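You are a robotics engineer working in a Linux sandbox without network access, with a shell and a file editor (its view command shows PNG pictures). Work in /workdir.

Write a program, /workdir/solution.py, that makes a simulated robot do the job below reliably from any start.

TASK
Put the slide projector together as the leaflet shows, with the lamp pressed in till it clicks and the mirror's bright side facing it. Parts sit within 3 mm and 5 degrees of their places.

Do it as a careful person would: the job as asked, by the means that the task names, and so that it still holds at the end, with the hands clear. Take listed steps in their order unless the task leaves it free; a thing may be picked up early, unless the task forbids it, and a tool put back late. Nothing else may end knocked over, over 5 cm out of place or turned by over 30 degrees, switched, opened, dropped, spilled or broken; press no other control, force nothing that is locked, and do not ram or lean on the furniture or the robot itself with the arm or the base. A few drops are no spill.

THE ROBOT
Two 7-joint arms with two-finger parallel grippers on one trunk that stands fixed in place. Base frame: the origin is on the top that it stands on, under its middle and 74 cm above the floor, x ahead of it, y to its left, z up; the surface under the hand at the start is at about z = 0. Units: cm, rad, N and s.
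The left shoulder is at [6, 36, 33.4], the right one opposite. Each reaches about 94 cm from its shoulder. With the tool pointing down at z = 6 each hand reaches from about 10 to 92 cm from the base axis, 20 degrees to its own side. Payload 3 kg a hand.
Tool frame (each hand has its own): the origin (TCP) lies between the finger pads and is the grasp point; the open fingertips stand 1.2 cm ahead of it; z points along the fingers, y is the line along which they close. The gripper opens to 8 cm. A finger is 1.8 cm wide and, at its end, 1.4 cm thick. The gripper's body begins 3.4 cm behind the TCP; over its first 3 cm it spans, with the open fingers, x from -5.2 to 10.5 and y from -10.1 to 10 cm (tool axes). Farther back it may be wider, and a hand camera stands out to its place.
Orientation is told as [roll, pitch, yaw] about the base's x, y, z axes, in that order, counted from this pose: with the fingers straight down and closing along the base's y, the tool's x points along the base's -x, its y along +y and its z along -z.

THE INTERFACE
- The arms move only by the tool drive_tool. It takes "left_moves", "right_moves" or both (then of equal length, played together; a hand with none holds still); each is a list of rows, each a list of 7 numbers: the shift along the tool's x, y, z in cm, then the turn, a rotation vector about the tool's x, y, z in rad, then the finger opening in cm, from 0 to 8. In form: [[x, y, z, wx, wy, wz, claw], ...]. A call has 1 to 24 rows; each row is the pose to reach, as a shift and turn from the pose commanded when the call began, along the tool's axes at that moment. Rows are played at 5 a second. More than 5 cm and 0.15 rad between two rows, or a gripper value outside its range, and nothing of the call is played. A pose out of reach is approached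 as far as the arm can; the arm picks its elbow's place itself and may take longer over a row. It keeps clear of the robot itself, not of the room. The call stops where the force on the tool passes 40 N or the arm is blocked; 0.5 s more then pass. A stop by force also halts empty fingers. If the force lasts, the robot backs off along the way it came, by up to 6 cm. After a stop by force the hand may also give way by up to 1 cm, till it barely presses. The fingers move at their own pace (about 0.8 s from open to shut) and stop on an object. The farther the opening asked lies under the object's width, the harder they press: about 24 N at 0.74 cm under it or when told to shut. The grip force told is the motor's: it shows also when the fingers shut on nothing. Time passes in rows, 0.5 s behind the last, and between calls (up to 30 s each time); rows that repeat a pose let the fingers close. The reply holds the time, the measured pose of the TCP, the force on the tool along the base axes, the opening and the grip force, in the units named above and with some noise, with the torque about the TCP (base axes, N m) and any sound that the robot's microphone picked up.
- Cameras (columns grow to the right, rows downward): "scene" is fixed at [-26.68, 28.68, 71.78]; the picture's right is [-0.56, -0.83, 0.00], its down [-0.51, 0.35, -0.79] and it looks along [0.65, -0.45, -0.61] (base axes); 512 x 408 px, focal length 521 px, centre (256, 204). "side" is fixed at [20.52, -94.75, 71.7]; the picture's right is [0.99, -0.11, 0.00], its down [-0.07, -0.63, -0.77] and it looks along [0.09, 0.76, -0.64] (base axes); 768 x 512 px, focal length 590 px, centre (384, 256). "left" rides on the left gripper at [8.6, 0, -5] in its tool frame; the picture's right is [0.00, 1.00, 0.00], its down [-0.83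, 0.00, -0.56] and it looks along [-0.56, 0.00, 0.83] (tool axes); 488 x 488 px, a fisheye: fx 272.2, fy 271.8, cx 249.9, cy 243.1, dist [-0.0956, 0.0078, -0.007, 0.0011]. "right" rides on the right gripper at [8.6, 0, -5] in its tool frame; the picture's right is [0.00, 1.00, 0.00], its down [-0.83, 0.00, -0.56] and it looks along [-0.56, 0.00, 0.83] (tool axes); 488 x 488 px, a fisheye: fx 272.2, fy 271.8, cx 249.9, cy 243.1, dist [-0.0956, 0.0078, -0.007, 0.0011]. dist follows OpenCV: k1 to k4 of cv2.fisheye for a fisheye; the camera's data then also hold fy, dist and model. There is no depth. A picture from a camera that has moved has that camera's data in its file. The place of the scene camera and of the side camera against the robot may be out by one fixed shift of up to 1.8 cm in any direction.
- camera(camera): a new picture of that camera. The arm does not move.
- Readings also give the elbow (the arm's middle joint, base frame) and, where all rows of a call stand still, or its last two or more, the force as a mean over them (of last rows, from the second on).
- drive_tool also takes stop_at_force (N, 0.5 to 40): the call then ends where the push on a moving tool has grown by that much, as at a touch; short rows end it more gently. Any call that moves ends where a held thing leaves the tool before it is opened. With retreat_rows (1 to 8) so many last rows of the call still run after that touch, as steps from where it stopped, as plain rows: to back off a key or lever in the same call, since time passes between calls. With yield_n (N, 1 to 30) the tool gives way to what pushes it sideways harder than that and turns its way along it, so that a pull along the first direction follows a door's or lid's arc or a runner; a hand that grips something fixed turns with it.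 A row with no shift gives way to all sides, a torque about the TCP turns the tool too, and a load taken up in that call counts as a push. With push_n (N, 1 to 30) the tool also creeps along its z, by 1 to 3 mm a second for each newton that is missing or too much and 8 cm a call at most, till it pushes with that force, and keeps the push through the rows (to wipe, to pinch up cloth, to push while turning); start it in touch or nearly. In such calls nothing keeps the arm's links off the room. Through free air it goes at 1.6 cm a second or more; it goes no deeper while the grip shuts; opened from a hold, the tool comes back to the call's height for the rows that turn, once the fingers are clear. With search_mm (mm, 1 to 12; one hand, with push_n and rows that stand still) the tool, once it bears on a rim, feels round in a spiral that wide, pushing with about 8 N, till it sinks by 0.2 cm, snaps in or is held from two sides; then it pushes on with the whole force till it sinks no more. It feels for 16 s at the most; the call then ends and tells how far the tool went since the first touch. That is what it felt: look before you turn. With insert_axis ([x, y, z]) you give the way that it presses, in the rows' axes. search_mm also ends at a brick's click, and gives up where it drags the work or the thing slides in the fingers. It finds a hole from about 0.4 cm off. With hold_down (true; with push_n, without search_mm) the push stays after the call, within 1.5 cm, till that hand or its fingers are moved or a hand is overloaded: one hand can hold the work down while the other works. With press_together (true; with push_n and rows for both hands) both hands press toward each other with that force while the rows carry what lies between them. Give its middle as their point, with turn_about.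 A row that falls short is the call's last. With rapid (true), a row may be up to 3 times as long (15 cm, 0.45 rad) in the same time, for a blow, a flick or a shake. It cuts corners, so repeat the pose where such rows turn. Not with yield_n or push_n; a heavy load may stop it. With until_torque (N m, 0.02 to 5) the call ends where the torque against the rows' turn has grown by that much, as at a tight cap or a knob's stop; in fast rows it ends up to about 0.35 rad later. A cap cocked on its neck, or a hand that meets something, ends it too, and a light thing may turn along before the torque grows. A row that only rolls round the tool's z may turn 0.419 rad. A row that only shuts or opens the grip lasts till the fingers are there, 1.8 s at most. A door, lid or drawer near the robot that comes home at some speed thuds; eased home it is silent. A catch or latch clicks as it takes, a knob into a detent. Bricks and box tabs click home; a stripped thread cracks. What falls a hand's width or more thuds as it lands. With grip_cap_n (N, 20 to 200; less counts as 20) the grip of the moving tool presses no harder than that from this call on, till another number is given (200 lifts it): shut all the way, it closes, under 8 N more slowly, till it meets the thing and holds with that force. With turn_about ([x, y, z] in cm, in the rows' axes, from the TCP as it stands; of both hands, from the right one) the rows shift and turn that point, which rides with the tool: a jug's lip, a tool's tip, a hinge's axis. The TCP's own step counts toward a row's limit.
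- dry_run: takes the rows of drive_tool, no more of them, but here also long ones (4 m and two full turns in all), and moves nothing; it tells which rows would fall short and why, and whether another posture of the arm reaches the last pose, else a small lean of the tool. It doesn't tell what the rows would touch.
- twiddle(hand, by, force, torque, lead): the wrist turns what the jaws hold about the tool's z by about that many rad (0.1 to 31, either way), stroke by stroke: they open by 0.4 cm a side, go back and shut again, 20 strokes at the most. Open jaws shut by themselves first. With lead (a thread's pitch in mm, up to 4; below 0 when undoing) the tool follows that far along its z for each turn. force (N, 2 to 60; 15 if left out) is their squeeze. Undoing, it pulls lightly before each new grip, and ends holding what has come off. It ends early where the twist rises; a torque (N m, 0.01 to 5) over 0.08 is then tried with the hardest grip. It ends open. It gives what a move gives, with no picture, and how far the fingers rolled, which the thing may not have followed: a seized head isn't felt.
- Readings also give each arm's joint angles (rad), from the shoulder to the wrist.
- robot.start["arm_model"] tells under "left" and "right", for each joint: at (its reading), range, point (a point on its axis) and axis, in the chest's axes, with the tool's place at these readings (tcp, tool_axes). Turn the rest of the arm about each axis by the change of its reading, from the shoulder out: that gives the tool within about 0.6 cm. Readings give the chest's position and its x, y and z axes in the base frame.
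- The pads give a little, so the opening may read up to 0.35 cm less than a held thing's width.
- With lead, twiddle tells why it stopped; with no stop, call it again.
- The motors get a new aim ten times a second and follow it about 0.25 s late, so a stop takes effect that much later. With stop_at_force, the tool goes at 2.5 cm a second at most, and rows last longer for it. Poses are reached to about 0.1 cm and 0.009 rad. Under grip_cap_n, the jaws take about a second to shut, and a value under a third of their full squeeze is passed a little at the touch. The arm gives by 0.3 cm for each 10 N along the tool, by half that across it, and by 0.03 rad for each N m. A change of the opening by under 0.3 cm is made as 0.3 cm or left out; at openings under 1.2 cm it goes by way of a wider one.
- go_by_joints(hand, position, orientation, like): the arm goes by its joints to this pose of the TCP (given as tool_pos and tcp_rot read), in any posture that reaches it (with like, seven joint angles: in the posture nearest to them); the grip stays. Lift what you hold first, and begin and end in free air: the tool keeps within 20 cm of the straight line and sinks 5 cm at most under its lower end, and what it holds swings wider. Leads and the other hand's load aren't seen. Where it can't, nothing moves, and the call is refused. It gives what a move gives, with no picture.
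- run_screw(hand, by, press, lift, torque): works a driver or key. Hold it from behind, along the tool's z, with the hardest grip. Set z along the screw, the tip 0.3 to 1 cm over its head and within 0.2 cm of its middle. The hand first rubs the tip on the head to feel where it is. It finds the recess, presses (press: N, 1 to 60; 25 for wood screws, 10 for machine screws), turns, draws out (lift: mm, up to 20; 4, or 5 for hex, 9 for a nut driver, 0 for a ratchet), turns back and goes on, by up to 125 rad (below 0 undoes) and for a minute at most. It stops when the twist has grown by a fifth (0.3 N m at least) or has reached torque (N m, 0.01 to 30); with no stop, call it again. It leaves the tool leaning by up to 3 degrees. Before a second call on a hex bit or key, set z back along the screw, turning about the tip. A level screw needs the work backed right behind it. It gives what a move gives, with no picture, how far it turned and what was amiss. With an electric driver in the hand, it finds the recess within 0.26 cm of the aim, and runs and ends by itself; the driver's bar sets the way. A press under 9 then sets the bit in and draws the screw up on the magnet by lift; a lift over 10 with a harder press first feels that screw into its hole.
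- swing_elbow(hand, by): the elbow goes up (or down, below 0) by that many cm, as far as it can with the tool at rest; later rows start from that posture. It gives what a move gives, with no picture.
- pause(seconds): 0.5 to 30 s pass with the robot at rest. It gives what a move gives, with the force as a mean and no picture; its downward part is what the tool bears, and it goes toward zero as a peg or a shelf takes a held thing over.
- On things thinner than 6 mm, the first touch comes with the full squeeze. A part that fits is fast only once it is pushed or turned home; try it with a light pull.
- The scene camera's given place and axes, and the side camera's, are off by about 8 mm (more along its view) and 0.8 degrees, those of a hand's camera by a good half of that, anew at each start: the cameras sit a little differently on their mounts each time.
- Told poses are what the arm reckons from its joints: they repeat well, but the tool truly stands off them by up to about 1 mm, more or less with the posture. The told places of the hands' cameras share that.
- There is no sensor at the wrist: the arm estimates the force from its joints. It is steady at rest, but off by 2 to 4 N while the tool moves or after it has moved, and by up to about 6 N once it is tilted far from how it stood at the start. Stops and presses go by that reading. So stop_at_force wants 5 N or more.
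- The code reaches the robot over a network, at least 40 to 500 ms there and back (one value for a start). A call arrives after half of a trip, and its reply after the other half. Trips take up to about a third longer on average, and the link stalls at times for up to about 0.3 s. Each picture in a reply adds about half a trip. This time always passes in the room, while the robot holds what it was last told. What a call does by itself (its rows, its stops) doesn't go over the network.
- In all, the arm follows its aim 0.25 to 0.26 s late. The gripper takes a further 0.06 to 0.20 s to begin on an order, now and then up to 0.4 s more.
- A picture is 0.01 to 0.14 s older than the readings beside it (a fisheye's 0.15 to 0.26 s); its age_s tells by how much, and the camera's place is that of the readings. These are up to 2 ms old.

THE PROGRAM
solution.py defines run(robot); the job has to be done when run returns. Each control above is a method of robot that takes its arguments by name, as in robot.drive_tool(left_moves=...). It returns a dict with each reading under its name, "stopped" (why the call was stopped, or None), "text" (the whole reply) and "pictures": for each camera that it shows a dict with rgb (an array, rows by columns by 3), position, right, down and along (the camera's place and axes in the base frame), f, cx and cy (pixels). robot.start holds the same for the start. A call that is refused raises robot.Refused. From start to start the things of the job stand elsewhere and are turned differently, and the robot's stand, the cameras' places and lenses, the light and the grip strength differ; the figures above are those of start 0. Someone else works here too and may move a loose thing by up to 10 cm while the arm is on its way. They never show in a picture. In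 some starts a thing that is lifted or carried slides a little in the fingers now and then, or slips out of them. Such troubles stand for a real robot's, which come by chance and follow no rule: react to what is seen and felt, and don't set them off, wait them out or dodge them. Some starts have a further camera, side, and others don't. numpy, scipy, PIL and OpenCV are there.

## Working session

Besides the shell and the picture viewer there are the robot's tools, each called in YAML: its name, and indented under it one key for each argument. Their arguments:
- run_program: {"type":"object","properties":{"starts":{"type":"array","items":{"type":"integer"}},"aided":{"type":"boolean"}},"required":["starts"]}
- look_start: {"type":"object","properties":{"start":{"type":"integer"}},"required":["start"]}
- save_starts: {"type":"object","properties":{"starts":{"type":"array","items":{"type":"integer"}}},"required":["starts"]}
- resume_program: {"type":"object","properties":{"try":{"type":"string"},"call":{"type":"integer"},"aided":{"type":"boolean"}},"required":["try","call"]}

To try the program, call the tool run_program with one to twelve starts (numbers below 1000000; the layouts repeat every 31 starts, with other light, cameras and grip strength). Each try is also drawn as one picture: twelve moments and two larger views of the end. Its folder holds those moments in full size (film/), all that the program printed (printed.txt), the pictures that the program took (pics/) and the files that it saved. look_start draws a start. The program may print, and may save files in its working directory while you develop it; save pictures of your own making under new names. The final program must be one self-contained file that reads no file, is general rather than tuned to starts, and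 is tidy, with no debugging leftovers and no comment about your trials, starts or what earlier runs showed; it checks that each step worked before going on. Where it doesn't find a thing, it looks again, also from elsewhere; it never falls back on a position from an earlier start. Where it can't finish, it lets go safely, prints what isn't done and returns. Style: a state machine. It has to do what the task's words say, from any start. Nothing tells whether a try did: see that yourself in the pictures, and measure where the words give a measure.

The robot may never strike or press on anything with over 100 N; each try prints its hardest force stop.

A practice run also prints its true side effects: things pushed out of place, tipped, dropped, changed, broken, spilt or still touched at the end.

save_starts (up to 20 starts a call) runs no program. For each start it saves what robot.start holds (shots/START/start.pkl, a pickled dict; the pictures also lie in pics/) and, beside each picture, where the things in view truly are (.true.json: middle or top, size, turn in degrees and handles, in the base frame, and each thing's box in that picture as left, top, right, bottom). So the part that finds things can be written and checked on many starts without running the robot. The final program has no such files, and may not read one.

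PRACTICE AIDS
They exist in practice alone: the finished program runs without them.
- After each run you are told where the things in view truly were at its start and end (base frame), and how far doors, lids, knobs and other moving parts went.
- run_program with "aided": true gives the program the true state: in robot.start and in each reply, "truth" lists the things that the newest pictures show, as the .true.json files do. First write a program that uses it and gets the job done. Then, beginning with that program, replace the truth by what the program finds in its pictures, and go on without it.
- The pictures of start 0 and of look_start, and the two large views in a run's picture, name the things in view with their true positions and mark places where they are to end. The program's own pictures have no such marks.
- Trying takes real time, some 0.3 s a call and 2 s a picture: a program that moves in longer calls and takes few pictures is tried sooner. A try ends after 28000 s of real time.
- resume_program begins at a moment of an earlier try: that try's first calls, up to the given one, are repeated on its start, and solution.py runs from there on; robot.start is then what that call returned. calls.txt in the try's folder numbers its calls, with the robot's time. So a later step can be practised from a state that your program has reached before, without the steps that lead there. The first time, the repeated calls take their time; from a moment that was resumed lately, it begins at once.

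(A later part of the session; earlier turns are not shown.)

```bash
cd /workdir && cat src/00_head.py src/25_things.py src/28_scene.py
```

```text
"""Assemble the slide projector with two 7-joint arms (units: cm, rad, N)."""
import collections
import contextlib
import dataclasses
import functools
import heapq
import itertools
import math

import cv2
import numpy as np
from scipy import ndimage
from scipy.spatial.transform import Rotation

EX, EY, EZ = np.eye(3)


# --------------------------------------------------------------------------
# Geometry: poses are 4 x 4 matrices in the base frame
# --------------------------------------------------------------------------

def unit(v):
    v = np.asarray(v, float)
    return v / (np.linalg.norm(v, axis=-1, keepdims=True) + 1e-12)


def pose(position=(0, 0, 0), rotation=None):
    T = np.eye(4)
    T[:3, 3] = position
    if rotation is not None:
        T[:3, :3] = rotation
    return T


def shift(x=0.0, y=0.0, z=0.0):
    return pose((x, y, z))


def turn(axis, angle):
    return pose(rotation=Rotation.from_rotvec(unit(axis) * angle).as_matrix())


def twist(x):
    """Pose from a shift and a rotation vector, or a stack of poses from a stack of them."""
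    x = np.asarray(x, float)
    T = np.tile(np.eye(4), x.shape[:-1] + (1, 1))
    T[..., :3, 3], T[..., :3, :3] = x[..., :3], Rotation.from_rotvec(x[..., 3:]).as_matrix()
    return T


def motions(**amounts):
    """A stack of poses, each made of shifts (x, y, z) and turns (rx, ry, rz) in the order given."""
    axes = dict(zip(('x', 'y', 'z', 'rx', 'ry', 'rz'), np.eye(6)))
    return functools.reduce(np.matmul, [twist(np.outer(values, axes[name])) for name, values in amounts.items()])


def untwist(T):
    return np.r_[T[:3, 3], Rotation.from_matrix(T[:3, :3]).as_rotvec()]


def inv(T):
    return pose(-T[:3, 3] @ T[:3, :3], T[:3, :3].T)


def apply(T, points):
    return np.asarray(points, float) @ T[:3, :3].T + T[:3, 3]


def frame(position, z, x_hint):
    """Pose with this z axis, and its x axis as near to x_hint as can be."""
    z = unit(z)
    y = unit(np.cross(z, x_hint))
    return pose(position, np.column_stack([np.cross(y, z), y, z]))


def between(A, B, s):
    """The pose at fraction s of the straight way from A to B."""
    return A @ twist(s * untwist(inv(A) @ B))


def gap(A, B):
    """Distance and angle between two poses."""
    x = untwist(inv(A) @ B)
    return np.linalg.norm(x[:3]), np.linalg.norm(x[3:])


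def heading(v):
    return math.atan2(v[1], v[0])


def flat(x, y, z, yaw):
    return shift(x, y, z) @ turn(EZ, yaw)


def boxes(*spans):
    """Boxes from (x0, x1, y0, y1, z0, z1): their poses and their half sizes."""
    spans = np.array(spans, float).reshape(-1, 3, 2)
    return (np.array([pose(c) for c in spans.mean(2)]).reshape(-1, 4, 4),
            np.abs(spans[..., 1] - spans[..., 0]) / 2)


def moved(T, solid):
    return T @ solid[0], solid[1]


def joined(solids):
    solids = [boxes()] + list(solids)
    return np.concatenate([s[0] for s in solids]), np.concatenate([s[1] for s in solids])


def in_frames(points, frames):
    """Each point in each of the frames."""
    axes = frames[:, :3, :3]
    local = points @ axes.transpose(1, 0, 2).reshape(3, -1) - np.einsum('bi,bij->bj', frames[:, :3, 3], axes).ravel()
    return local.reshape(*points.shape[:-1], len(frames), 3)


def point_gaps(points, solid):
    """Distance of each point from the nearest box, negative inside."""
    d = np.abs(in_frames(points, solid[0])) - solid[1]
    return (np.linalg.norm(np.maximum(d, 0), axis=-1) + np.minimum(d.max(-1), 0)).min(-1)


def box_gaps(poses, solid, obstacles, far=4.0):
    """Least gap (up to far) between a solid at each pose and the obstacles."""
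    A = poses[:, None] @ solid[0]
    B, half_b = obstacles
    local = in_frames(A[..., :3, 3], B)
    rough = np.linalg.norm(np.maximum(np.abs(local) - half_b, 0), axis=-1)
    n, a, b = np.nonzero(rough - np.linalg.norm(solid[1], axis=1)[:, None] < far)
    gaps = np.full(len(poses), float(far))
    if len(n):
        R = B[b, :3, :3].transpose(0, 2, 1) @ A[n, a, :3, :3]
        t, ha, hb, size = local[n, a, b], solid[1][a], half_b[b], np.abs(R)
        best = np.maximum(
            (np.abs(t) - hb - np.einsum('kij,kj->ki', size, ha)).max(1),
            (np.abs(np.einsum('ki,kij->kj', t, R)) - ha - np.einsum('ki,kij->kj', hb, size)).max(1))
        for i, j in itertools.product(range(3), repeat=2):
            i1, i2, j1, j2 = (i + 1) % 3, (i + 2) % 3, (j + 1) % 3, (j + 2) % 3
            apart = (np.abs(t[:, i2] * R[:, i1, j] - t[:, i1] * R[:, i2, j])
                     - hb[:, i1] * size[:, i2, j] - hb[:, i2] * size[:, i1, j]
                     - ha[:, j1] * size[:, i, j2] - ha[:, j2] * size[:, i, j1])
            length = np.hypot(R[:, i1, j], R[:, i2, j])
            best = np.maximum(best, np.where(length > 0.02, apart / (length + 1e-9), -np.inf))
        np.minimum.at(gaps, n, best)
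    return gaps


def in_batches(function, items, size):
    """A function of a long stack, worked out piece by piece to spare memory."""
    return np.concatenate([function(batch) for batch in np.array_split(items, 1 + len(items) // size)])


def cheapest(options, weigh, estimate, patience):
    """The (cost, result) of least cost among (cost, item) options, or None.

    weigh(item) gives (further cost, result) or None; estimate(item) is a quick guess at that
    further cost. Once there is a result, only so many more items are weighed.
    """
    queue = [(cost, k, cost, item, False) for k, (cost, item) in enumerate(options) if cost < math.inf]
    heapq.heapify(queue)
    best = None
    while queue and patience > 0 and queue[0][0] < (best[0] if best else math.inf):
        _, k, cost, item, estimated = heapq.heappop(queue)
        if not estimated:
            heapq.heappush(queue, (cost + estimate(item), k, cost, item, True))
            continue
        outcome = weigh(item)
        if outcome and (best is None or cost + outcome[0] < best[0]):
            best = cost + outcome[0], outcome[1]
        patience -= best is not None
    return best


# --------------------------------------------------------------------------
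# The kit: what its parts look like, how they rest and where they can be held
# --------------------------------------------------------------------------

ALONG_X = turn(EY, math.pi / 2)
HALF_TURN = turn(EZ, math.pi)
CHIMNEY = shift(-3.7)
SPINS = tuple(turn(EZ, k * math.tau / 24) for k in range(24))

# A rough grasp is only good for shifting a part out of a tight corner.
Grasp = collections.namedtuple('Grasp', 'pose width cost rough', defaults=[False])


@dataclasses.dataclass(eq=False)
class Kind:
    name: str
    shape: Shape
    solid: tuple                # boxes to keep clear of
    colour: str                 # the colour that gives it away ...
    span: float                 # ... within this distance of its origin
    girth: float                # the size of its finest feature
    rests: tuple = (np.eye(4),)  # how it can be laid on the table, the usual way first
    level: float = 0.0          # the likely height of what it stands on
    play: tuple = (0.05, 0.003, 0.003)  # how far height and tilt may differ from that
    axis: int = 0               # its axis that points the way it is turned
    twins: tuple = (np.eye(4),)  # turns that leave it the same
    grasps: tuple = ()
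    falls: tuple = ()           # how else it may come to lie
    spins: tuple = SPINS        # how it may be turned on the table
    reaches: tuple = REACHES    # how far its edges may be from where its colours put them
    bulk: tuple = ()            # of a round part: its width, its length and how far the fingers may pass its axis

    @property
    def round(self):
        return self.axis == 2


@dataclasses.dataclass(eq=False)
class Thing:
    kind: Kind
    pose: np.ndarray
    fitted: bool = False

    @property
    def solid(self):
        return moved(self.pose, self.kind.solid)


def holds(point, approach, closing, *more):
    """The two grasps, half a turn apart, that come in along approach and close along closing."""
    return [Grasp(frame(point, approach, s * np.cross(closing, approach)), *more) for s in (1, -1)]


def leaning(angle):
    return np.array([math.sin(angle), 0, -math.cos(angle)])


def across(height, angle, depth):
    """The point and approach of a grasp whose fingertips reach so deep beyond a round body's axis."""
    back = max(0, 1.2 * math.sin(angle) + 0.9 * abs(math.cos(angle)) - depth)
    return (-back, 0, height), leaning(angle)


def both_faces(grasps):
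    return grasps + [grasp._replace(pose=HALF_TURN @ grasp.pose) for grasp in grasps]


def rough_holds(width, length, depth, count, random):
    """Random grasps of a round body that lies on its side: skewed across it, or from end to end."""
    draw = lambda *spans: (random.triangular(-1, 0, 1, (count, len(spans))) * spans).T
    height, lean, skew, roll, short = draw(0.48 * length, 1.2, 0.95, 0.6, 0.8)
    back = np.maximum(0, 1.2 * np.cos(lean) + 0.9 * np.abs(np.sin(lean)) - depth + np.abs(short))
    sideways = (EY, motions(z=height, rz=roll, rx=skew, x=-back, ry=lean),
                (width + 1.8 * np.abs(np.sin(skew))) / np.cos(skew),
                0.1 * height ** 2 + 4 * skew ** 2 + 2 * np.abs(short))
    aside, lean, skew, roll, short = draw(0.7, 1.2, 0.2, 0.25, 0.8)
    endways = (EZ, motions(rz=lean, rx=skew, ry=roll, x=depth - 1.2 - np.abs(short), y=aside), np.full(count, length),
               0.8 + 2 * np.abs(aside) + 5 * np.abs(skew) + 2 * np.abs(short))
    return [Grasp(T @ grasp.pose, round(4 * span) / 4, cost, True) for closing, *family in (sideways, endways)
            for grasp in holds((0, 0, 0), EX, closing, 0, 0) for T, span, cost in zip(*family) if span < 7]


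def plate(name, colour, thickness, twins=(np.eye(4), HALF_TURN)):
    t = thickness / 2
    shape = Shape(block(colour, -t, t, -2.8, 2.8, -3, 2.8), block(colour, -t, t, -1.2, 1.2, 2.7, 4),
                  drum(None, -t - 0.03, t + 0.03, 2.25, at=ALONG_X))
    grasps = []
    for angle in (0, 0.3, -0.3, 0.6, -0.6):
        for height, cost in ((1.25, 0), (2, 1.2), (2.8, 2.2)):
            grasps += holds((0, 0, height), leaning(angle), EY, 5.6, cost + 2 * abs(angle))
    for angle, (height, cost) in itertools.product((0, 0.15, -0.15, 0.3, -0.3, 0.6, -0.6), ((4, 3), (4.3, 3.8))):
        grasps += holds((0, 0, height), leaning(angle)[[1, 0, 2]], EX, thickness, cost + 2 * abs(angle))
    for height, angle in itertools.product((0, 1.5, 2.5), (0.8, 1.0, 1.3, 1.57, 1.9)):
        grasps += both_faces(holds(*across(height, angle, t - 0.18), EY, 5.6, 4 + 0.2 * height))
    for angle in np.linspace(0.37, 2.77, 9):
        for height in (-1.8, 0, 1.8):
            grasps += both_faces(holds(*across(height, angle, t - 0.18), EY, 5.6, 6, True))
        point, approach = (v[[0, 2, 1]] for v in np.array(across(0, angle, t - 0.18)))
        grasps += both_faces(holds(point + 0.5 * EZ, approach, EZ, 7.0, 7, True))
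    for edge, angle in itertools.product((EY, -EY, -EZ), (0, 0.5, -0.5)):
        grasps += holds(2.8 * edge, apply(turn(EX, angle), -edge), EX, thickness, 8, True)
    lying, on_edge = ([rest @ side for side in (np.eye(4), HALF_TURN)[:3 - len(twins)]]
                      for rest in (shift(z=t) @ ALONG_X, shift(z=2.8) @ turn(EX, math.pi / 2)))
    return Kind(name, shape, boxes((-t, t, -2.8, 2.8, -3, 2.8), (-t, t, -1.2, 1.2, 2.8, 4)), colour, 3.5, 3.2,
                (shift(z=3), *lying), 0.8, (0.3, 0.04, 0.04), twins=twins, grasps=grasps, falls=on_edge)


def lamp():
    shape = Shape(drum('brass', -3.32, -1.52, 0.95), drum('grey', -1.52, -0.9, 0.95, 1.29),
                  drum('grey', -0.9, 2.3, 1.29), drum('black', 2.3, 2.95, 1.25, 1.11),
                  drum('black', 2.95, 3.33, 1.11, 0.45), step=0.25)
    grasps = [grasp for height, angle in itertools.product((1.2, 0.4, 1.8), np.radians((0, 25, 40, 45, 55, 63, 68)))
              for grasp in holds(*across(height, angle, 1.05), EY, 2.5, 0.3 * abs(height - 1.2))]
    return Kind('lamp', shape, boxes((-1.3, 1.3, -1.3, 1.3, -1.3, 3.35), (-0.9, 0.9, -0.9, 0.9, -3.35, -1.3)),
                'brass', 3.5, 2.6, [shift(z=1.3) @ ALONG_X], 0.4, (0.5, 0.12, 0.12), 2, SPINS, grasps,
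                falls=[shift(z=3.33)], bulk=(2.5, 6.7, 1.05))


def barrel():
    shape = Shape(drum('black', -3.3, 1.65, 1.8), drum('grey', -1.5, -0.76, 2.05), drum('grey', 1.65, 3.38, 2.15),
                  drum('lens', 3.38, 3.41, 1.78), drum('lens', -3.33, -3.3, 1.45), step=0.25)
    grasps = [grasp for depth, cost in ((1.7, 0), (1.2, 0.4), (0.7, 3)) for angle in np.radians(range(45, 136, 15))
              for grasp in holds(*across(2.6, angle, depth), EY, 4.3, cost)]
    return Kind('lens barrel', shape, boxes((-2.1, 2.1, -2.1, 2.1, -3.4, 3.4)), 'lens', 2.0, 3.6,
                [shift(z=2.15) @ ALONG_X], 0.4, (0.5, 0.12, 0.12), 2, SPINS, grasps,
                falls=[shift(z=3.38), shift(z=3.38) @ turn(EY, math.pi)], bulk=(4.2, 6.8, 1.2))


def hood():
    shape = Shape(block('cream', -8.54, 8.54, -3.48, 3.48, -3.9, 3.75), drum('black', 3.75, 6, 1.7, at=CHIMNEY),
                  drum(None, 8.5, 8.57, 1.9, at=shift(z=-0.9) @ ALONG_X), block(None, -6.9, -0.7, -3.5, 3.5, -1, 2.3))
    grasps = [grasp for x, angle in itertools.product((0, 2), (0, 0.3, -0.3, 0.55, -0.55))
              for grasp in holds((x, 0, 2.95), leaning(angle), EY, 7.0, 0.3 * x + 2 * abs(angle))]
    slants = (0, 5.3, 0), (0.35, 5.4, 0), (0.65, 5.45, 0), (0.9, 5.5, 0), (1.2, 5.1, 0.45), (1.5, 5, 0.45)
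    for spin, (angle, height, back) in itertools.product(SPINS[::2], slants):
        chimney = holds(height * EZ - back * leaning(angle), leaning(angle), EY, 3.4, 2.5 + angle + 4 * back, True)
        grasps += [grasp._replace(pose=CHIMNEY @ spin @ grasp.pose) for grasp in chimney[:2 if angle else 1]]
    for side, x, angle in itertools.product((1, -1), (0, 2, -2, 4, -4), (0, 0.3, -0.3, 0.55, -0.55, 0.75, -0.75)):
        wall = holds((x, 0, 3.45), leaning(angle), EY, 7.7, 5 + 0.3 * abs(x) + abs(angle), True)
        grasps += [grasp._replace(pose=shift(z=-0.05) @ turn(EX, side * math.pi / 2) @ grasp.pose) for grasp in wall]
    rests = shift(z=3.9), *(shift(z=3.5) @ turn(EX, side * math.pi / 2) for side in (1, -1))
    return Kind('hood', shape, boxes((-8.55, 8.55, -3.5, 3.5, -3.9, 3.8), (-5.4, -2, -1.7, 1.7, 3.8, 6.2)), 'black',
                5.0, 5.0, rests, 0.5, (0.6, 0.12, 0.12), grasps=grasps)


def bed():
    fittings = [(x0, x1, s * 2.3, s * 3.2, 2.3, 5) for x0, x1 in ((-13.1, 3.3), (5.1, 7.3)) for s in (-1, 1)]
    fittings += [(9.25, 13, -2.35, 2.35, 2.3, 3.6), (9.25, 13, -2.35, -1.8, 2.3, 5.7), (9.25, 13, 1.8, 2.35, 2.3, 5.7)]
    shape = Shape(block('grey', -15.5, 15.5, -5.5, 5.5, 0, 2.1), block('grey', -15.5, 15.5, -5.5, 5.5, 2.1, 2.4, 0.3),
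                  drum('grey', 2.3, 3.3, 1.6, at=shift(-8.6)),
                  *(block('grey', -13.04, 3.24, y - 0.15, y + 0.15, 2.3, 4.7) for y in (-3.02, 3.02)),
                  *(block(None, *span[:2], *sorted(span[2:4]), *span[4:]) for span in fittings[2:]),
                  step=0.5, halo_below=2.5)
    solid = boxes((-15.5, 15.5, -5.5, 5.5, 0, 2.4), (-10.2, -7, -1.6, 1.6, 2.4, 3.4), *fittings)
    return Kind('bed', shape, solid, 'grey', 2.0, 8.0)


def board(name, half_width, holder, racks=()):
    cheeks = [block(None, x + side - 0.25, x + side + 0.25, y - 2.25, y + 2.25, 0.7, 2.2)
              for x, y in racks for side in (-0.85, 0.85)]
    shape = Shape(block('board', -half_width, half_width, -15, 15, 0, 0.8),
                  block('grey', -4.5, 4.5, -14.85, -13.65, 0.7, 0.83), *cheeks, step=0.7)
    solid = boxes((-half_width, half_width, -15, 15, 0, 0.8), holder,
                  *((x - 1.4, x + 1.4, y - 2.25, y + 2.25, 0, 2.2) for x, y in racks))
    return Kind(name, shape, solid, 'board', 6.0, 8.0, axis=1)


def leaflet():
    """It leans back, and stands to be read from the robot's side of the table."""
    colour, corners = block('grey', 0, 0.1, -21, 21, 0, 29.7)
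    solid = moved(turn(EY, 0.47), boxes((0, 14, -21.3, 21.3, -0.3, 30)))
    return Kind('leaflet', Shape((colour, apply(turn(EY, 0.47), corners)), step=1.0), solid, 'grey', 4.0, 12.0,
                spins=SPINS[-2:] + SPINS[:3], reaches=WIDE_REACHES)


LEAFLET, BED, LAMP, HOOD, BARREL = leaflet(), bed(), lamp(), hood(), barrel()
MIRROR = plate('mirror', 'blue', 0.8, twins=(np.eye(4),))
CONDENSER = plate('condenser', 'black', 1.2)
FILTER = plate('heat filter', 'green', 0.6)
CARRIER = plate('slide carrier', 'red', 0.9)
HOOD_BOARD = board('hood board', 10, (-2.6, 1.5, -9.6, -4.6, 0, 3.4))
GLASS_BOARD = board('glass board', 8, (-5.5, -2.5, -10.5, -7.5, 0, 1.8),
                    racks=((4, -9), (4, 0), (4, 9), (-4, 0), (-4, 9)))

# The heights of the table, the boards and the bed, and of the rails on which a dropped part may come to lie.
LEVELS, RAIL_LEVEL = (0, 0.8, 2.4), 4.7

# The leaflet's steps: each part and its place in the bed's frame, whose x is the light's way.
STEPS = [(LAMP, shift(-8.6, 0, 5.78)),
         (MIRROR, shift(-12.2, 0, 5.4)),
         (CONDENSER, shift(-4.8, 0, 5.4)),
         (CONDENSER, shift(2.2, 0, 5.4)),
         (FILTER, shift(-1.3, 0, 5.4)),
         (HOOD, shift(-4.9, 0, 6.3)),
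         (CARRIER, shift(6.2, 0, 5.4)),
         (BARREL, shift(11.83, 0, 5.4) @ ALONG_X)]


def squared(kind, T):
    """The same pose of a round part, with its x axis pointing down as far as it can."""
    return frame(T[:3, 3], T[:3, 2], -EZ if abs(T[2, 2]) < 0.9 else EX) if kind.round else T


def levelled(kind, T):
    """The nearest pose in which a thing rests squarely on the table, on a board or on the bed."""
    T = squared(kind, T)
    rest = max([*kind.rests, *kind.falls], key=lambda rest: rest[2, :3] @ T[2, :3])
    upright = Rotation.align_vectors([EZ], [T[:3, :3] @ rest[2, :3]])[0].as_matrix()
    height = min(np.add(LEVELS, rest[2, 3]), key=lambda z: abs(z - T[2, 3]))
    return pose((*T[:2, 3], height), upright @ T[:3, :3])


def misfit(kind, A, B):
    """Distance and angle between two poses of a part, its symmetry aside."""
    if kind.round:
        return gap(A, B)[0], math.acos(np.clip(A[:3, 2] @ B[:3, 2], -1, 1))
    return min((gap(A @ twin, B) for twin in kind.twins), key=lambda pair: pair[1])


# --------------------------------------------------------------------------
# What stands where
# --------------------------------------------------------------------------

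WORK_AREA = (4, 72, -76, 36)
LEAST_MERIT = 0.33
# How a held part may have slid down and swung between the fingers.
SLIDES = [(0, 0), (1.2, 0), (0, 0.25), (0, -0.25), *itertools.product((0, 2), (-1, -0.5, 0.5, 1))]
# The hood is told mainly by its chimney, so it may be turned otherwise about that than it seemed from afar.
HOOD_SWINGS = [CHIMNEY @ turn(EZ, angle) @ inv(CHIMNEY) for angle in np.linspace(-0.4, 0.4, 9)]
# Its box looks much the same from all sides, so one that seems to have fallen over may lie in any of these ways.
HOOD_ROLLS = [turn(EX, k * math.pi / 2) @ end for k in range(4) for end in (np.eye(4), HALF_TURN)]


def around(point, radius):
    return point[0] - radius, point[0] + radius, point[1] - radius, point[1] + radius


class Scene:
    """The things found so far."""

    def __init__(self):
        self.things = []

    def others(self, *left_out):
        return [thing for thing in self.things if thing not in left_out]

    def obstacles(self, *left_out):
        return joined(thing.solid for thing in self.others(*left_out))

    def loose(self, kind=None):
        """The parts that are not fitted yet, all of them or those of one kind."""
        return [thing for thing in self.things if thing.kind.grasps and not thing.fitted and kind in (None, thing.kind)]

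    def find(self, kind, views, area=WORK_AREA, anyhow=False, least=LEAST_MERIT, hints=()):
        """Search the views for one more thing of a kind, standing as usual or anyhow; return it, or None."""
        rests = [shift(z=kind.level) @ kind.rests[0]]
        if anyhow:
            rests = [shift(z=level) @ rest for rest in (*kind.rests, *kind.falls) for level in (*LEVELS, RAIL_LEVEL)]
        T, merit = Matcher(kind.shape, views, self.things).search(kind, rests, area, hints)
        if merit < least:
            return None
        self.things.append(Thing(kind, squared(kind, T)))
        return self.things[-1]

    def follow(self, part, views):
        """Fit a loose part to views, at rest or else leaning; tell whether it is still about where it was."""
        kind, others = part.kind, self.others(part)
        matcher = Matcher(kind.shape, views, others)
        starts = [part.pose]
        if kind is HOOD:
            starts = [T for T in part.pose @ (HOOD_SWINGS if part.pose[2, 2] > 0.7 else HOOD_ROLLS) if T[2, 2] > -0.7]
        fits = matcher.fits_near(starts, np.array([0.3, 0.3, 0.3, 0.06, 0.06, 0.08]))
        T, merit = max(fits + (matcher.fits_around(part.pose) if len(views) > 1 else []), key=lambda fit: fit[1])
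        at_rest = matcher.best_near([levelled(kind, T)], [0.3, 0.3, 0.02, 0.004, 0.004, 0.08])
        if at_rest[1] > 0.93 * merit:
            T, merit = at_rest
        if merit < LEAST_MERIT or not matcher.vacant(T[None])[0]:
            return False
        part.pose = squared(kind, T)
        if kind is MIRROR and sum(bright_side(part.pose, view, others) for view in views) < -0.2:
            part.pose = part.pose @ HALF_TURN
        return True

    def follow_held(self, view, rough, known):
        """Fit the grip of the part in the view's own hand, as it was or else slid; tell whether it is seen there.

        A grip that is known from earlier views is only changed if the part has slid.
        """
        arm, part = view.arm, view.arm.held
        matcher = Matcher(part.kind.shape, [view], self.others(part))
        spread = np.array([0.6, 0.1, 0.6, 0.1, 0.25, 0.3] if rough else [0.6, 0.04, 0.6, 0.015, 0.15, 0.015])
        starts = [shift(z=-drop) @ arm.tool @ turn(EY, angle) @ arm.grip for drop, angle in SLIDES]
        fits = matcher.fits_near(starts, spread, arm.tool, WIDE_REACHES)
        T, merit = max(fits, key=lambda fit: fit[1] * (1 - 0.06 * min(2, gap(fit[0], part.pose)[0])))
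        firm = matcher.settle(part.pose, [0.1, 0.04, 0.1, 0.008, 0.015, 0.008], arm.tool, WIDE_REACHES[1:])
        if firm[1] > 0.9 * merit - 0.02:
            T, merit = part.pose if known else firm[0], firm[1]
        if merit < 0.5 * LEAST_MERIT:
            return False
        if part.kind.round:
            T = frame(T[:3, 3], T[:3, 2], part.pose[:3, 0])
        if part.kind is MIRROR and bright_side(T, view, self.others(part)) < -0.2:
            T = T @ HALF_TURN
        part.pose, arm.grip = T, inv(arm.tool) @ T
        return True

    def follow_bed(self, views, anywhere=False):
        """Fit the bed with the parts on it to views, near its place or anywhere about; move them if it has shifted."""
        bed, *_ = whole = [thing for thing in self.things if thing.kind is BED or thing.fitted]
        into, others, starts = inv(bed.pose), self.others(*whole), [bed.pose]
        shape = Shape(*((colour, apply(into @ thing.pose, corners)) for thing in whole
                        for colour, corners in thing.kind.shape.pieces), step=0.5, halo_below=2.5)
        if anywhere:
            T, merit = Matcher(shape, views, others).search(BED, BED.rests, around(bed.pose[:, 3], 13))
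            starts += [flat(*T[:2, 3], 0, heading(s * T[:, 0])) for s in (1, -1) if merit]
        spread = [0.4, 0.4, 0.003, 0.0003, 0.0003, 0.03]
        fits = [refine(shape, T, views, others, spread, T, (8, 5, 3, 2, 1.5)) for T in starts]
        T, quality = max(fits, key=lambda fit: fit[1])
        distance, angle = gap(T, bed.pose)
        if quality > 0.3 and distance + 12 * angle > 0.2:
            for thing in whole:
                thing.pose = T @ into @ thing.pose

    def update(self, view, wanted=None):
        """Follow the wanted part and those that a view shows well; one that has gone is searched for nearby.

        Any but the wanted part is left where it was unless it is clearly seen elsewhere.
        """
        gone = [part for part in self.loose() if (part is wanted or view.shows_well(part, self.others(part)))
                and not self.follow(part, [view])]
        self.things = self.others(*gone)
        for part in gone:
            least = LEAST_MERIT if part is wanted else 1.3 * LEAST_MERIT
            found = self.find(part.kind, [view], around(part.pose[:, 3], 13), True, least)
            if not (found and self.follow(found, [view])):
                self.things = self.others(found) + ([] if part is wanted else [part])

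    def clear_spots(self, obstacles, bed, count=5):
        """Places on the bare table, near the bed, with room around them."""
        grid = np.stack(np.meshgrid(np.arange(16, bed[0, 3] + 26, 2), np.arange(-48, 49, 2) + bed[1, 3], [0]), -1)
        grid = grid.reshape(-1, 3)
        room = point_gaps(grid + EZ / 2, joined([obstacles, STAND, FENCE]))
        merit = np.minimum(room, 11) - 0.08 * np.linalg.norm(grid - bed[:3, 3], axis=1)
        spots = []
        while len(spots) < count:
            spots.append(grid[np.argmax(merit)])
            merit[np.linalg.norm(grid - spots[-1], axis=1) < 13] = -np.inf
        return spots


def bright_side(T, view, others):
    """From 1 where the view shows the mirror's bright side to be its +x side, to -1 for its -x side."""
    eye = apply(inv(T), view.pose[:3, 3])
    side = np.sign(eye[0])
    window = apply(T, [(0.45 * side, y, z) for y in np.linspace(-1.2, 1.2, 7) for z in np.linspace(-0.8, 1.4, 7)])
    local = apply(inv(view.pose), window)
    pixels = view.pixels(local)
    seen = view.open_depth(pixels, others) > np.linalg.norm(local, axis=1)
    if seen.mean() < 0.4 or abs(unit(eye)[0]) < 0.25:
        return 0.0
    x, y = (pixels[seen] + 0.5).astype(int).T
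    return side * (1 - 2 * view.chance[y, x, HUES.index('blue')].mean())
```

```bash
cd /workdir && cat src/35_plan.py && cat t1.py | tail -60 && cat lg.sh && cat rp.py
```

```text
# --------------------------------------------------------------------------
# Choosing an arm, a grasp and the ways in and out
# --------------------------------------------------------------------------

Move = collections.namedtuple('Move', 'arm grasp take put target final', defaults=[True])


class Way(collections.namedtuple('Way', 'posture poses opening hand')):
    """A posture above a part, the tool's poses from there down to it, the jaws' opening and the room they take."""

    @property
    def empty_handed(self):
        """The poses for the hand without the part."""
        return [self.poses[0], drawn_off(self.poses[-1]), self.poses[-1]]

    def moved_to(self, T):
        return self._replace(poses=[pose(P[:3, 3] - self.poses[-1][:3, 3]) @ T for P in self.poses])


class Planner:
    """Plans how to bring one part from a pose to one of some targets."""

    def __init__(self, arms, kind, obstacles, failures):
        self.arms, self.kind, self.obstacles, self.failures = arms, kind, obstacles, failures
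        self.around = joined([obstacles, STAND, TABLE, FENCE])
        self.grasps = self.usable(kind.grasps)
        self.puts = {}

    def usable(self, grasps):
        """The grasps in which the hand's body is clear of the part and its camera shows it; end on costs more."""
        tools = np.array([grasp.pose for grasp in grasps])
        eyes = (tools @ HAND_CAMERA)[:, :3, 3]
        body = tuple(part[6:] for part in OPEN_HAND)
        clear = in_batches(lambda batch: box_gaps(batch, body, self.kind.solid, 1), tools, 1000) > 0.2
        clear &= point_gaps(eyes, self.kind.solid) > 4
        end_on = np.maximum(0.8 - np.arccos(np.abs(unit(eyes)[:, 2])), 0) * self.kind.round
        return [grasp._replace(cost=grasp.cost + (4 if grasp.rough else 12) * blind)
                for grasp, fits, blind in zip(grasps, clear, end_on) if fits and (grasp.rough or blind < 0.38)]

    def crowding(self, tools, hand):
        """The cost of how near the hand comes to things at each pose; inf where it can't be."""
        cost = np.full(len(tools), np.inf)
        index = np.flatnonzero(tools[:, 2, 2] < -0.25)
        fingers = box_gaps(tools[index], tuple(part[:6] for part in hand), self.around, 0.6)
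        index, fingers = index[fingers > 0.15], fingers[fingers > 0.15]
        body = box_gaps(tools[index], tuple(part[6:] for part in hand), self.around, 1.5)
        posts = (POSTS - tools[index, None, :3, 3]) @ tools[index, :3, :3]
        clear = (body > 0.3) & (point_gaps(posts, hand).min(1, initial=np.inf) > POST_RADIUS)
        cost[index] = np.where(clear, 2 * np.maximum(0.35 - fingers, 0) + 1.2 * (1.5 - body) ** 2, np.inf)
        return cost

    def mistrust(self, arm, tools):
        """The cost of tool poses that are like those at which this arm has failed."""
        cost = np.zeros(len(tools))
        for failed_arm, T, weight in self.failures:
            unlike = np.linalg.norm((tools - T)[:, :3] * (1.5, 1.5, 1.5, 0.3), axis=(1, 2))
            cost += weight * (failed_arm is arm) * np.maximum(1 - unlike, 0)
        return cost

    def still_clear(self, way):
        """Whether the hand keeps off everything along a way, with the part or without."""
        tools = [between(A, B, s) for poses in (way.poses, way.empty_handed)
                 for A, B in zip(poses, poses[1:]) for s in (0.25, 0.5, 0.75, 1)]
        return box_gaps(np.array(tools), way.hand, self.around, 1).min() > 0.03

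    def way(self, arm, at, grasp, opening, slants):
        """(cost, way) for the tool to come down to the part at a pose from a clear posture above, or None."""
        T, load = at @ grasp.pose, moved(inv(grasp.pose), self.kind.solid)
        posture = arm.posture_for(T, self.obstacles)
        if posture is None:
            return None
        hand = hand_solid(grasp.width, opening)
        rise = max(6, SAFE_HEIGHT - apply(at, self.kind.shape.corners)[:, 2].min())
        for slant in slants:
            poses = [shift(z=2) @ T, pose(2 * EZ + (rise - 2) * unit((1 - slant) * EZ - slant * T[:3, 2])) @ T]
            path = arm.chain.follow(posture[1], poses)
            if path is None or arm.chain.slack(path).min() < 0.05 or arm.room(path, self.obstacles).min() < 0.7:
                continue
            gaps = box_gaps(np.array([*arm.chain.tool(path), drawn_off(T)]), hand, self.around)
            if gaps.min() > 0.2 and arm.room(path[-1], self.obstacles, joined([hand, load])).min() > 0.7:
                return posture[0] + arm.strain(path[-1]) + 0.3 * slant, Way(path[-1], [*poses[::-1], T], opening, hand)
        return None

    def put(self, arm, grasp, targets):
        """(cost, (way, target)) for the best of the targets, each given with a cost, or None."""
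        key = arm.side, id(grasp), id(targets)
        if targets and key not in self.puts:
            costs, poses = (np.array(column) for column in zip(*targets))
            tools, options = poses @ grasp.pose, []
            for spare in (1.0, 0.5):
                opening = min(8, grasp.width + spare)
                total = costs + self.crowding(tools, hand_solid(grasp.width, opening))
                total += 1 - spare + 2 * tools[:, 2, 1] ** 2 + 0.6 * (1 + tools[:, 2, 2])
                options += [(cost, (target, opening)) for cost, target in zip(total, poses)]

            def weigh(option):
                target, opening = option
                way = self.way(arm, target, grasp, opening, (0,))
                return way and (way[0], (way[1], target))

            best = cheapest(options, weigh, lambda option: arm.ease(option[0] @ grasp.pose), 3)
            self.puts[key] = best, grasp, targets  # keeping both keeps their ids unique
        return self.puts[key][0] if targets else None

    def move(self, T, targets, rough=(), patience=20):
        """(cost, move) from the part's pose T, by a proper grasp or one of the rough ones; or None."""
        spins = self.kind.twins if self.kind.round else [np.eye(4)]
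        takes = [(grasp, T @ spin) for grasp in self.grasps if not grasp.rough for spin in spins]
        takes += [(grasp, T) for grasp in rough]
        options = []
        for width, spare in itertools.product({grasp.width for grasp, _ in takes}, (1.8, 0.9)):
            group = [take for take in takes if take[0].width == width]
            tools = np.array([at @ grasp.pose for grasp, at in group])
            opening = min(8, width + spare)
            costs = in_batches(functools.partial(self.crowding, hand=hand_solid(width, opening)), tools, 400)
            costs += [grasp.cost for grasp, _ in group]
            costs += 1.8 - spare + 4 * tools[:, 2, 1] ** 2 + 0.6 * (1 + tools[:, 2, 2])
            options += [(cost, (arm, grasp, at, opening)) for arm in self.arms
                        for cost, (grasp, at) in zip(costs + self.mistrust(arm, tools), group)]

        def weigh(option):
            arm, grasp, at, opening = option
            take = self.way(arm, at, grasp, opening, (0, 0.5, 1))
            put = take and self.put(arm, grasp, targets)
            return put and (take[0] + put[0], Move(arm, grasp, take[1], *put[1]))

        return cheapest(options, weigh, lambda option: option[0].ease(option[2] @ option[1].pose), patience)

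    def rests(self, spots):
        """Poses in which the part can be laid down on the spots."""
        poses = np.array([flat(*spot, yaw) @ rest for spot in spots for yaw in np.arange(8) * math.tau / 8
                          for rest in self.kind.rests])
        return poses[box_gaps(poses, self.kind.solid, self.obstacles) > 2]

    def stops(self, targets, spots, rough=()):
        """The rests from which one move reaches a target, each with the cost of that move."""
        onward = [(self.move(rest, targets, rough, patience=3), rest) for rest in self.rests(spots)]
        return [(move[0], rest) for move, rest in onward if move]

    def rough(self, count):
        """Grasps that are only good for shifting the part; a round part has so many at random."""
        drawn = rough_holds(*self.kind.bulk, count, self.arms[0].random) if self.kind.round and count else []
        return [grasp for grasp in self.grasps if grasp.rough] + (drawn and self.usable(drawn))

    def relay(self, T, targets, spots):
        """(cost, move) that lays the part down on a spot one or two moves from a target, or None."""
        for onward in ([], self.rough(0)):
            targets = self.stops(targets, spots, onward)
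            nearer = [(cost + 0.015 * gap(T, rest)[0], rest) for cost, rest in targets]
            for count in (600, 12000) if nearer else ():
                best = self.move(T, nearer, self.rough(count))
                if best:
                    return best[0], best[1]._replace(final=False)
        return None
_fh=Scene.follow_held
def _h(self,view,rough,known):
    FITS.clear(); g=view.arm.grip; p=view.arm.held; FITS.append('%.2f'%Matcher(p.kind.shape,[view],self.others(p)).settle(p.pose,[0.1,0.04,0.1,0.008,0.015,0.008],view.arm.tool)[1]); r=_fh(self,view,rough,known); log('      held',r,*FITS,untwist(view.arm.grip@inv(g))); return r
Scene.follow_held=_h
_sr=Job.sits_right
def _r(self,part,goal,views):
    slack=2.5 if part.kind is LAMP else 1
    FITS.clear(); m=Matcher(part.kind.shape,views,self.scene.others(part)); T,q=m.settle(goal,slack*np.array([0.06,0.06,0.04,0.01,0.01,0.01]))
    r=_sr(self,part,goal,views); log('      sits',part.kind.name,r,'%.2f'%q,*FITS,untwist(inv(goal)@T),'' if r else untwist(inv(goal)@part.pose)); return r
Job.sits_right=_r
_fb=Scene.follow_bed
def _fb2(self,views,anywhere=False):
    B=[t for t in self.things if t.kind is BED][0]; a=B.pose; _fb(self,views,anywhere); b=B.pose; log('      follow_bed',len(views),b[:3,3],'%.3f'%heading(b[:,0]),'same' if a is b else 'MOVED')
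Scene.follow_bed=_fb2
_search=Matcher.search
def _se(self,kind,*a):
    t0=time.process_time(); T,m=_search(self,kind,*a); log('      search',kind.name,'%.2f'%m,T is not None and (T[:3,3],T[:3,kind.axis]),'%.0fs'%(time.process_time()-t0)); return T,m
Matcher.search=_se
_bs=bright_side
def bright_side(*a):
    r=_bs(*a); log('      bright %.2f'%r); return r
def _wrap(name):
    f=getattr(Job,name)
    def g(self,*a):
        if 1: STATE[0]=name.replace('_',''); log(name,self.kind.name,'cpu %.0f'%time.process_time())
        try: r=f(self,*a)
        except Trouble as e: log('TROUBLE',e); raise
        if name in('choose','make_room','replan') and r.__name__ in('approach','carry'):
            m=self.move; log('   move',self.part.kind.name,m.arm.side,'final' if m.final else 'relay','w',m.grasp.width,'rough'*m.grasp.rough,m.grasp.pose[:3,3],m.grasp.pose[:3,2],*(('take',m.take.poses[-1][:3,3],m.take.poses[-1][:3,2],'%.1f'%m.take.opening) if m.take else ()),*(('put',m.put.poses[-1][:3,3],m.put.poses[-1][:3,2],m.put.opening) if m.put else ('DRAG',m.target[:3,3],heading(m.target[:,0]))))
        if name=='calibrate': log('   bed',self.bed.pose[:3,3],'%.4f'%heading(self.bed.pose[:,0]),[untwist(inv(a.told_mount)@a.mount) for a in self.arms])
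        if name=='line_up': log('      bedfit',(self.seat-self.move.target)[:2,3])
        if name in('lower','feel'): log('      above %.2f'%(self.part.pose[2,3]-self.move.target[2,3]),(self.part.pose-self.seat)[:2,3])
        return r
    g.__name__=name; setattr(Job,name,g)
for _n in list(vars(Job))[list(vars(Job)).index('survey'):]:
    if not _n.startswith('_') and _n not in('park','seated'): _wrap(_n)
def run(robot):
    JOB[0]=Job(Spy(robot)); JOB[0].run()

# ---- resume: state from a logged view of the same start ----
def resume(robot, pkl, n, fix=None, state='seek'):
    st=pickle.load(open(f'/workdir/shots/{n%31}/start.pkl','rb')); now=dict(robot.start)
    spy=Spy(robot); spy.start={**st,**{k:v for k,v in now.items() if k!='pictures'}}
    spy.start['pictures']={s:robot.camera(camera=s)['pictures'][s] for s in('left','right')}
    j=JOB[0]=Job(spy); import glob
    R=[pickle.load(open(f,'rb')) for f in sorted(glob.glob(pkl.rsplit('/',1)[0]+'/v*.pkl'))]
    for a in j.arms: a.mount=[r['mount'] for r in R if r['side']==a.side][-1]; a.opening=min(8,a.width)
    r=pickle.load(open(glob.glob(pkl)[0],'rb')); K={k.name:k for k in(BED,LEAFLET,LAMP,HOOD,BARREL,MIRROR,CONDENSER,FILTER,CARRIER,HOOD_BOARD,GLASS_BOARD)}
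    j.scene.things=[Thing(K[k],P,f) for k,P,f in r['things']]; j.bed=[t for t in j.scene.things if t.kind is BED][0]
    for k,(kd,goal) in enumerate(STEPS):
        m=[t for t in j.scene.things if t.fitted and t.kind is kd and gap(t.pose,j.bed.pose@goal)[0]<1]
        j.fitted[k]=m[0] if m else None
    j.part=j.scene.loose(j.kind)[0]; j.clicked=True
    first=fix(j) if fix else None
    j.survey=first or getattr(j,state); j.run()
def run(robot):
    def fix(j):
        j.scene.things.remove(j.part)
        for a in j.arms: a.rise()
    resume(robot,'/workdir/runs/044_start172/v040*.pkl',172,fix)
#!/bin/bash
# lg.sh RUN [from-pattern] [lines]   (env G: drop pattern)
d=/workdir/runs/$1; [ -d $d ] || d=$(ls -d /workdir/runs/$1* | tail -1)
awk -v p="${2:-.}" 'f||$0~p{f=1;print}' $d/log.txt | grep -v "${G:-#[0-9]* \(go_by\|drive\).*w [0-9.]* *$}" | sed 's/  */ /g; s/array//g; s/\[ /[/g; s/ \]/]/g; s/-0\. /0 /g; s/0\. /0 /g; s/-*0\.\]/0]/g; s/ cpu [0-9]*$//' | cut -c1-${W:-200} | head -${3:-80}
from dev import *
import glob,sys,os
BYNAME={k.name:k for k in KINDS.values()}
def rundir(s): return '/workdir/runs/'+s if os.path.isdir('/workdir/runs/'+s) else sorted(glob.glob('/workdir/runs/*'+s+'*' if '_' in s else '/workdir/runs/'+s+'_*'))[-1]
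def load(d,sel=None,mount='last'):
    fr=FR(num(d)); A={k:Arm(fr,k) for k in('left','right')}; A['left'].other,A['right'].other=A['right'],A['left']; V=[]
    fs=sorted(glob.glob(d+'/v*.pkl')); R=[pickle.load(open(f,'rb')) for f in fs]
    for n,(f,r) in enumerate(zip(fs,R)):
        if sel is not None and n not in sel: continue
        a=A[r['side']]; a.tool,a.joints,a.width=r['tool'],r['q'],r['width']; a.other.joints=r['oq']; a.other.tool=a.other.chain.tool(r['oq'])
        v=View(a,r['pic']); v.tag=f.split('_')[-1][:-4]; v.side=r['side']; v.n=n; v.r=r
        v.things=[Thing(BYNAME[k],P,ft) for k,P,ft in r['things']]; V.append(v)
    if mount=='last':
        for r in R: A[r['side']].mount=r['mount']
        if os.path.exists(d+'/cal.pkl'):
            c=pickle.load(open(d+'/cal.pkl','rb'))
            for s in A: A[s].mount=c[s]
            for v in V:
                B=[t.pose for t in v.things if t.kind is BED]
                for t in v.things:
                    if t.kind is BED or t.fitted: t.pose=c['bed']@inv(B[0])@t.pose
    return A,V
def show(V,scale=1,n=4,crop=None,things=True,f='view/sheet.png'):
    ims=[]
    for v in V:
        im=overlay(v,v.things if things is True else things or [],scale,crop); cv2.putText(im,'%d %s'%(v.n,v.tag),(5,18),0,.6,(255,255,0),2); ims.append(im)
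    save(f,grid(ims,n))
if __name__=='__main__':
    d=rundir(sys.argv[1]); A,V=load(d,eval(sys.argv[2])); sc=float(sys.argv[3]) if len(sys.argv)>3 else 1
    show(V,sc,int(4/sc),things=len(sys.argv)<5)
```

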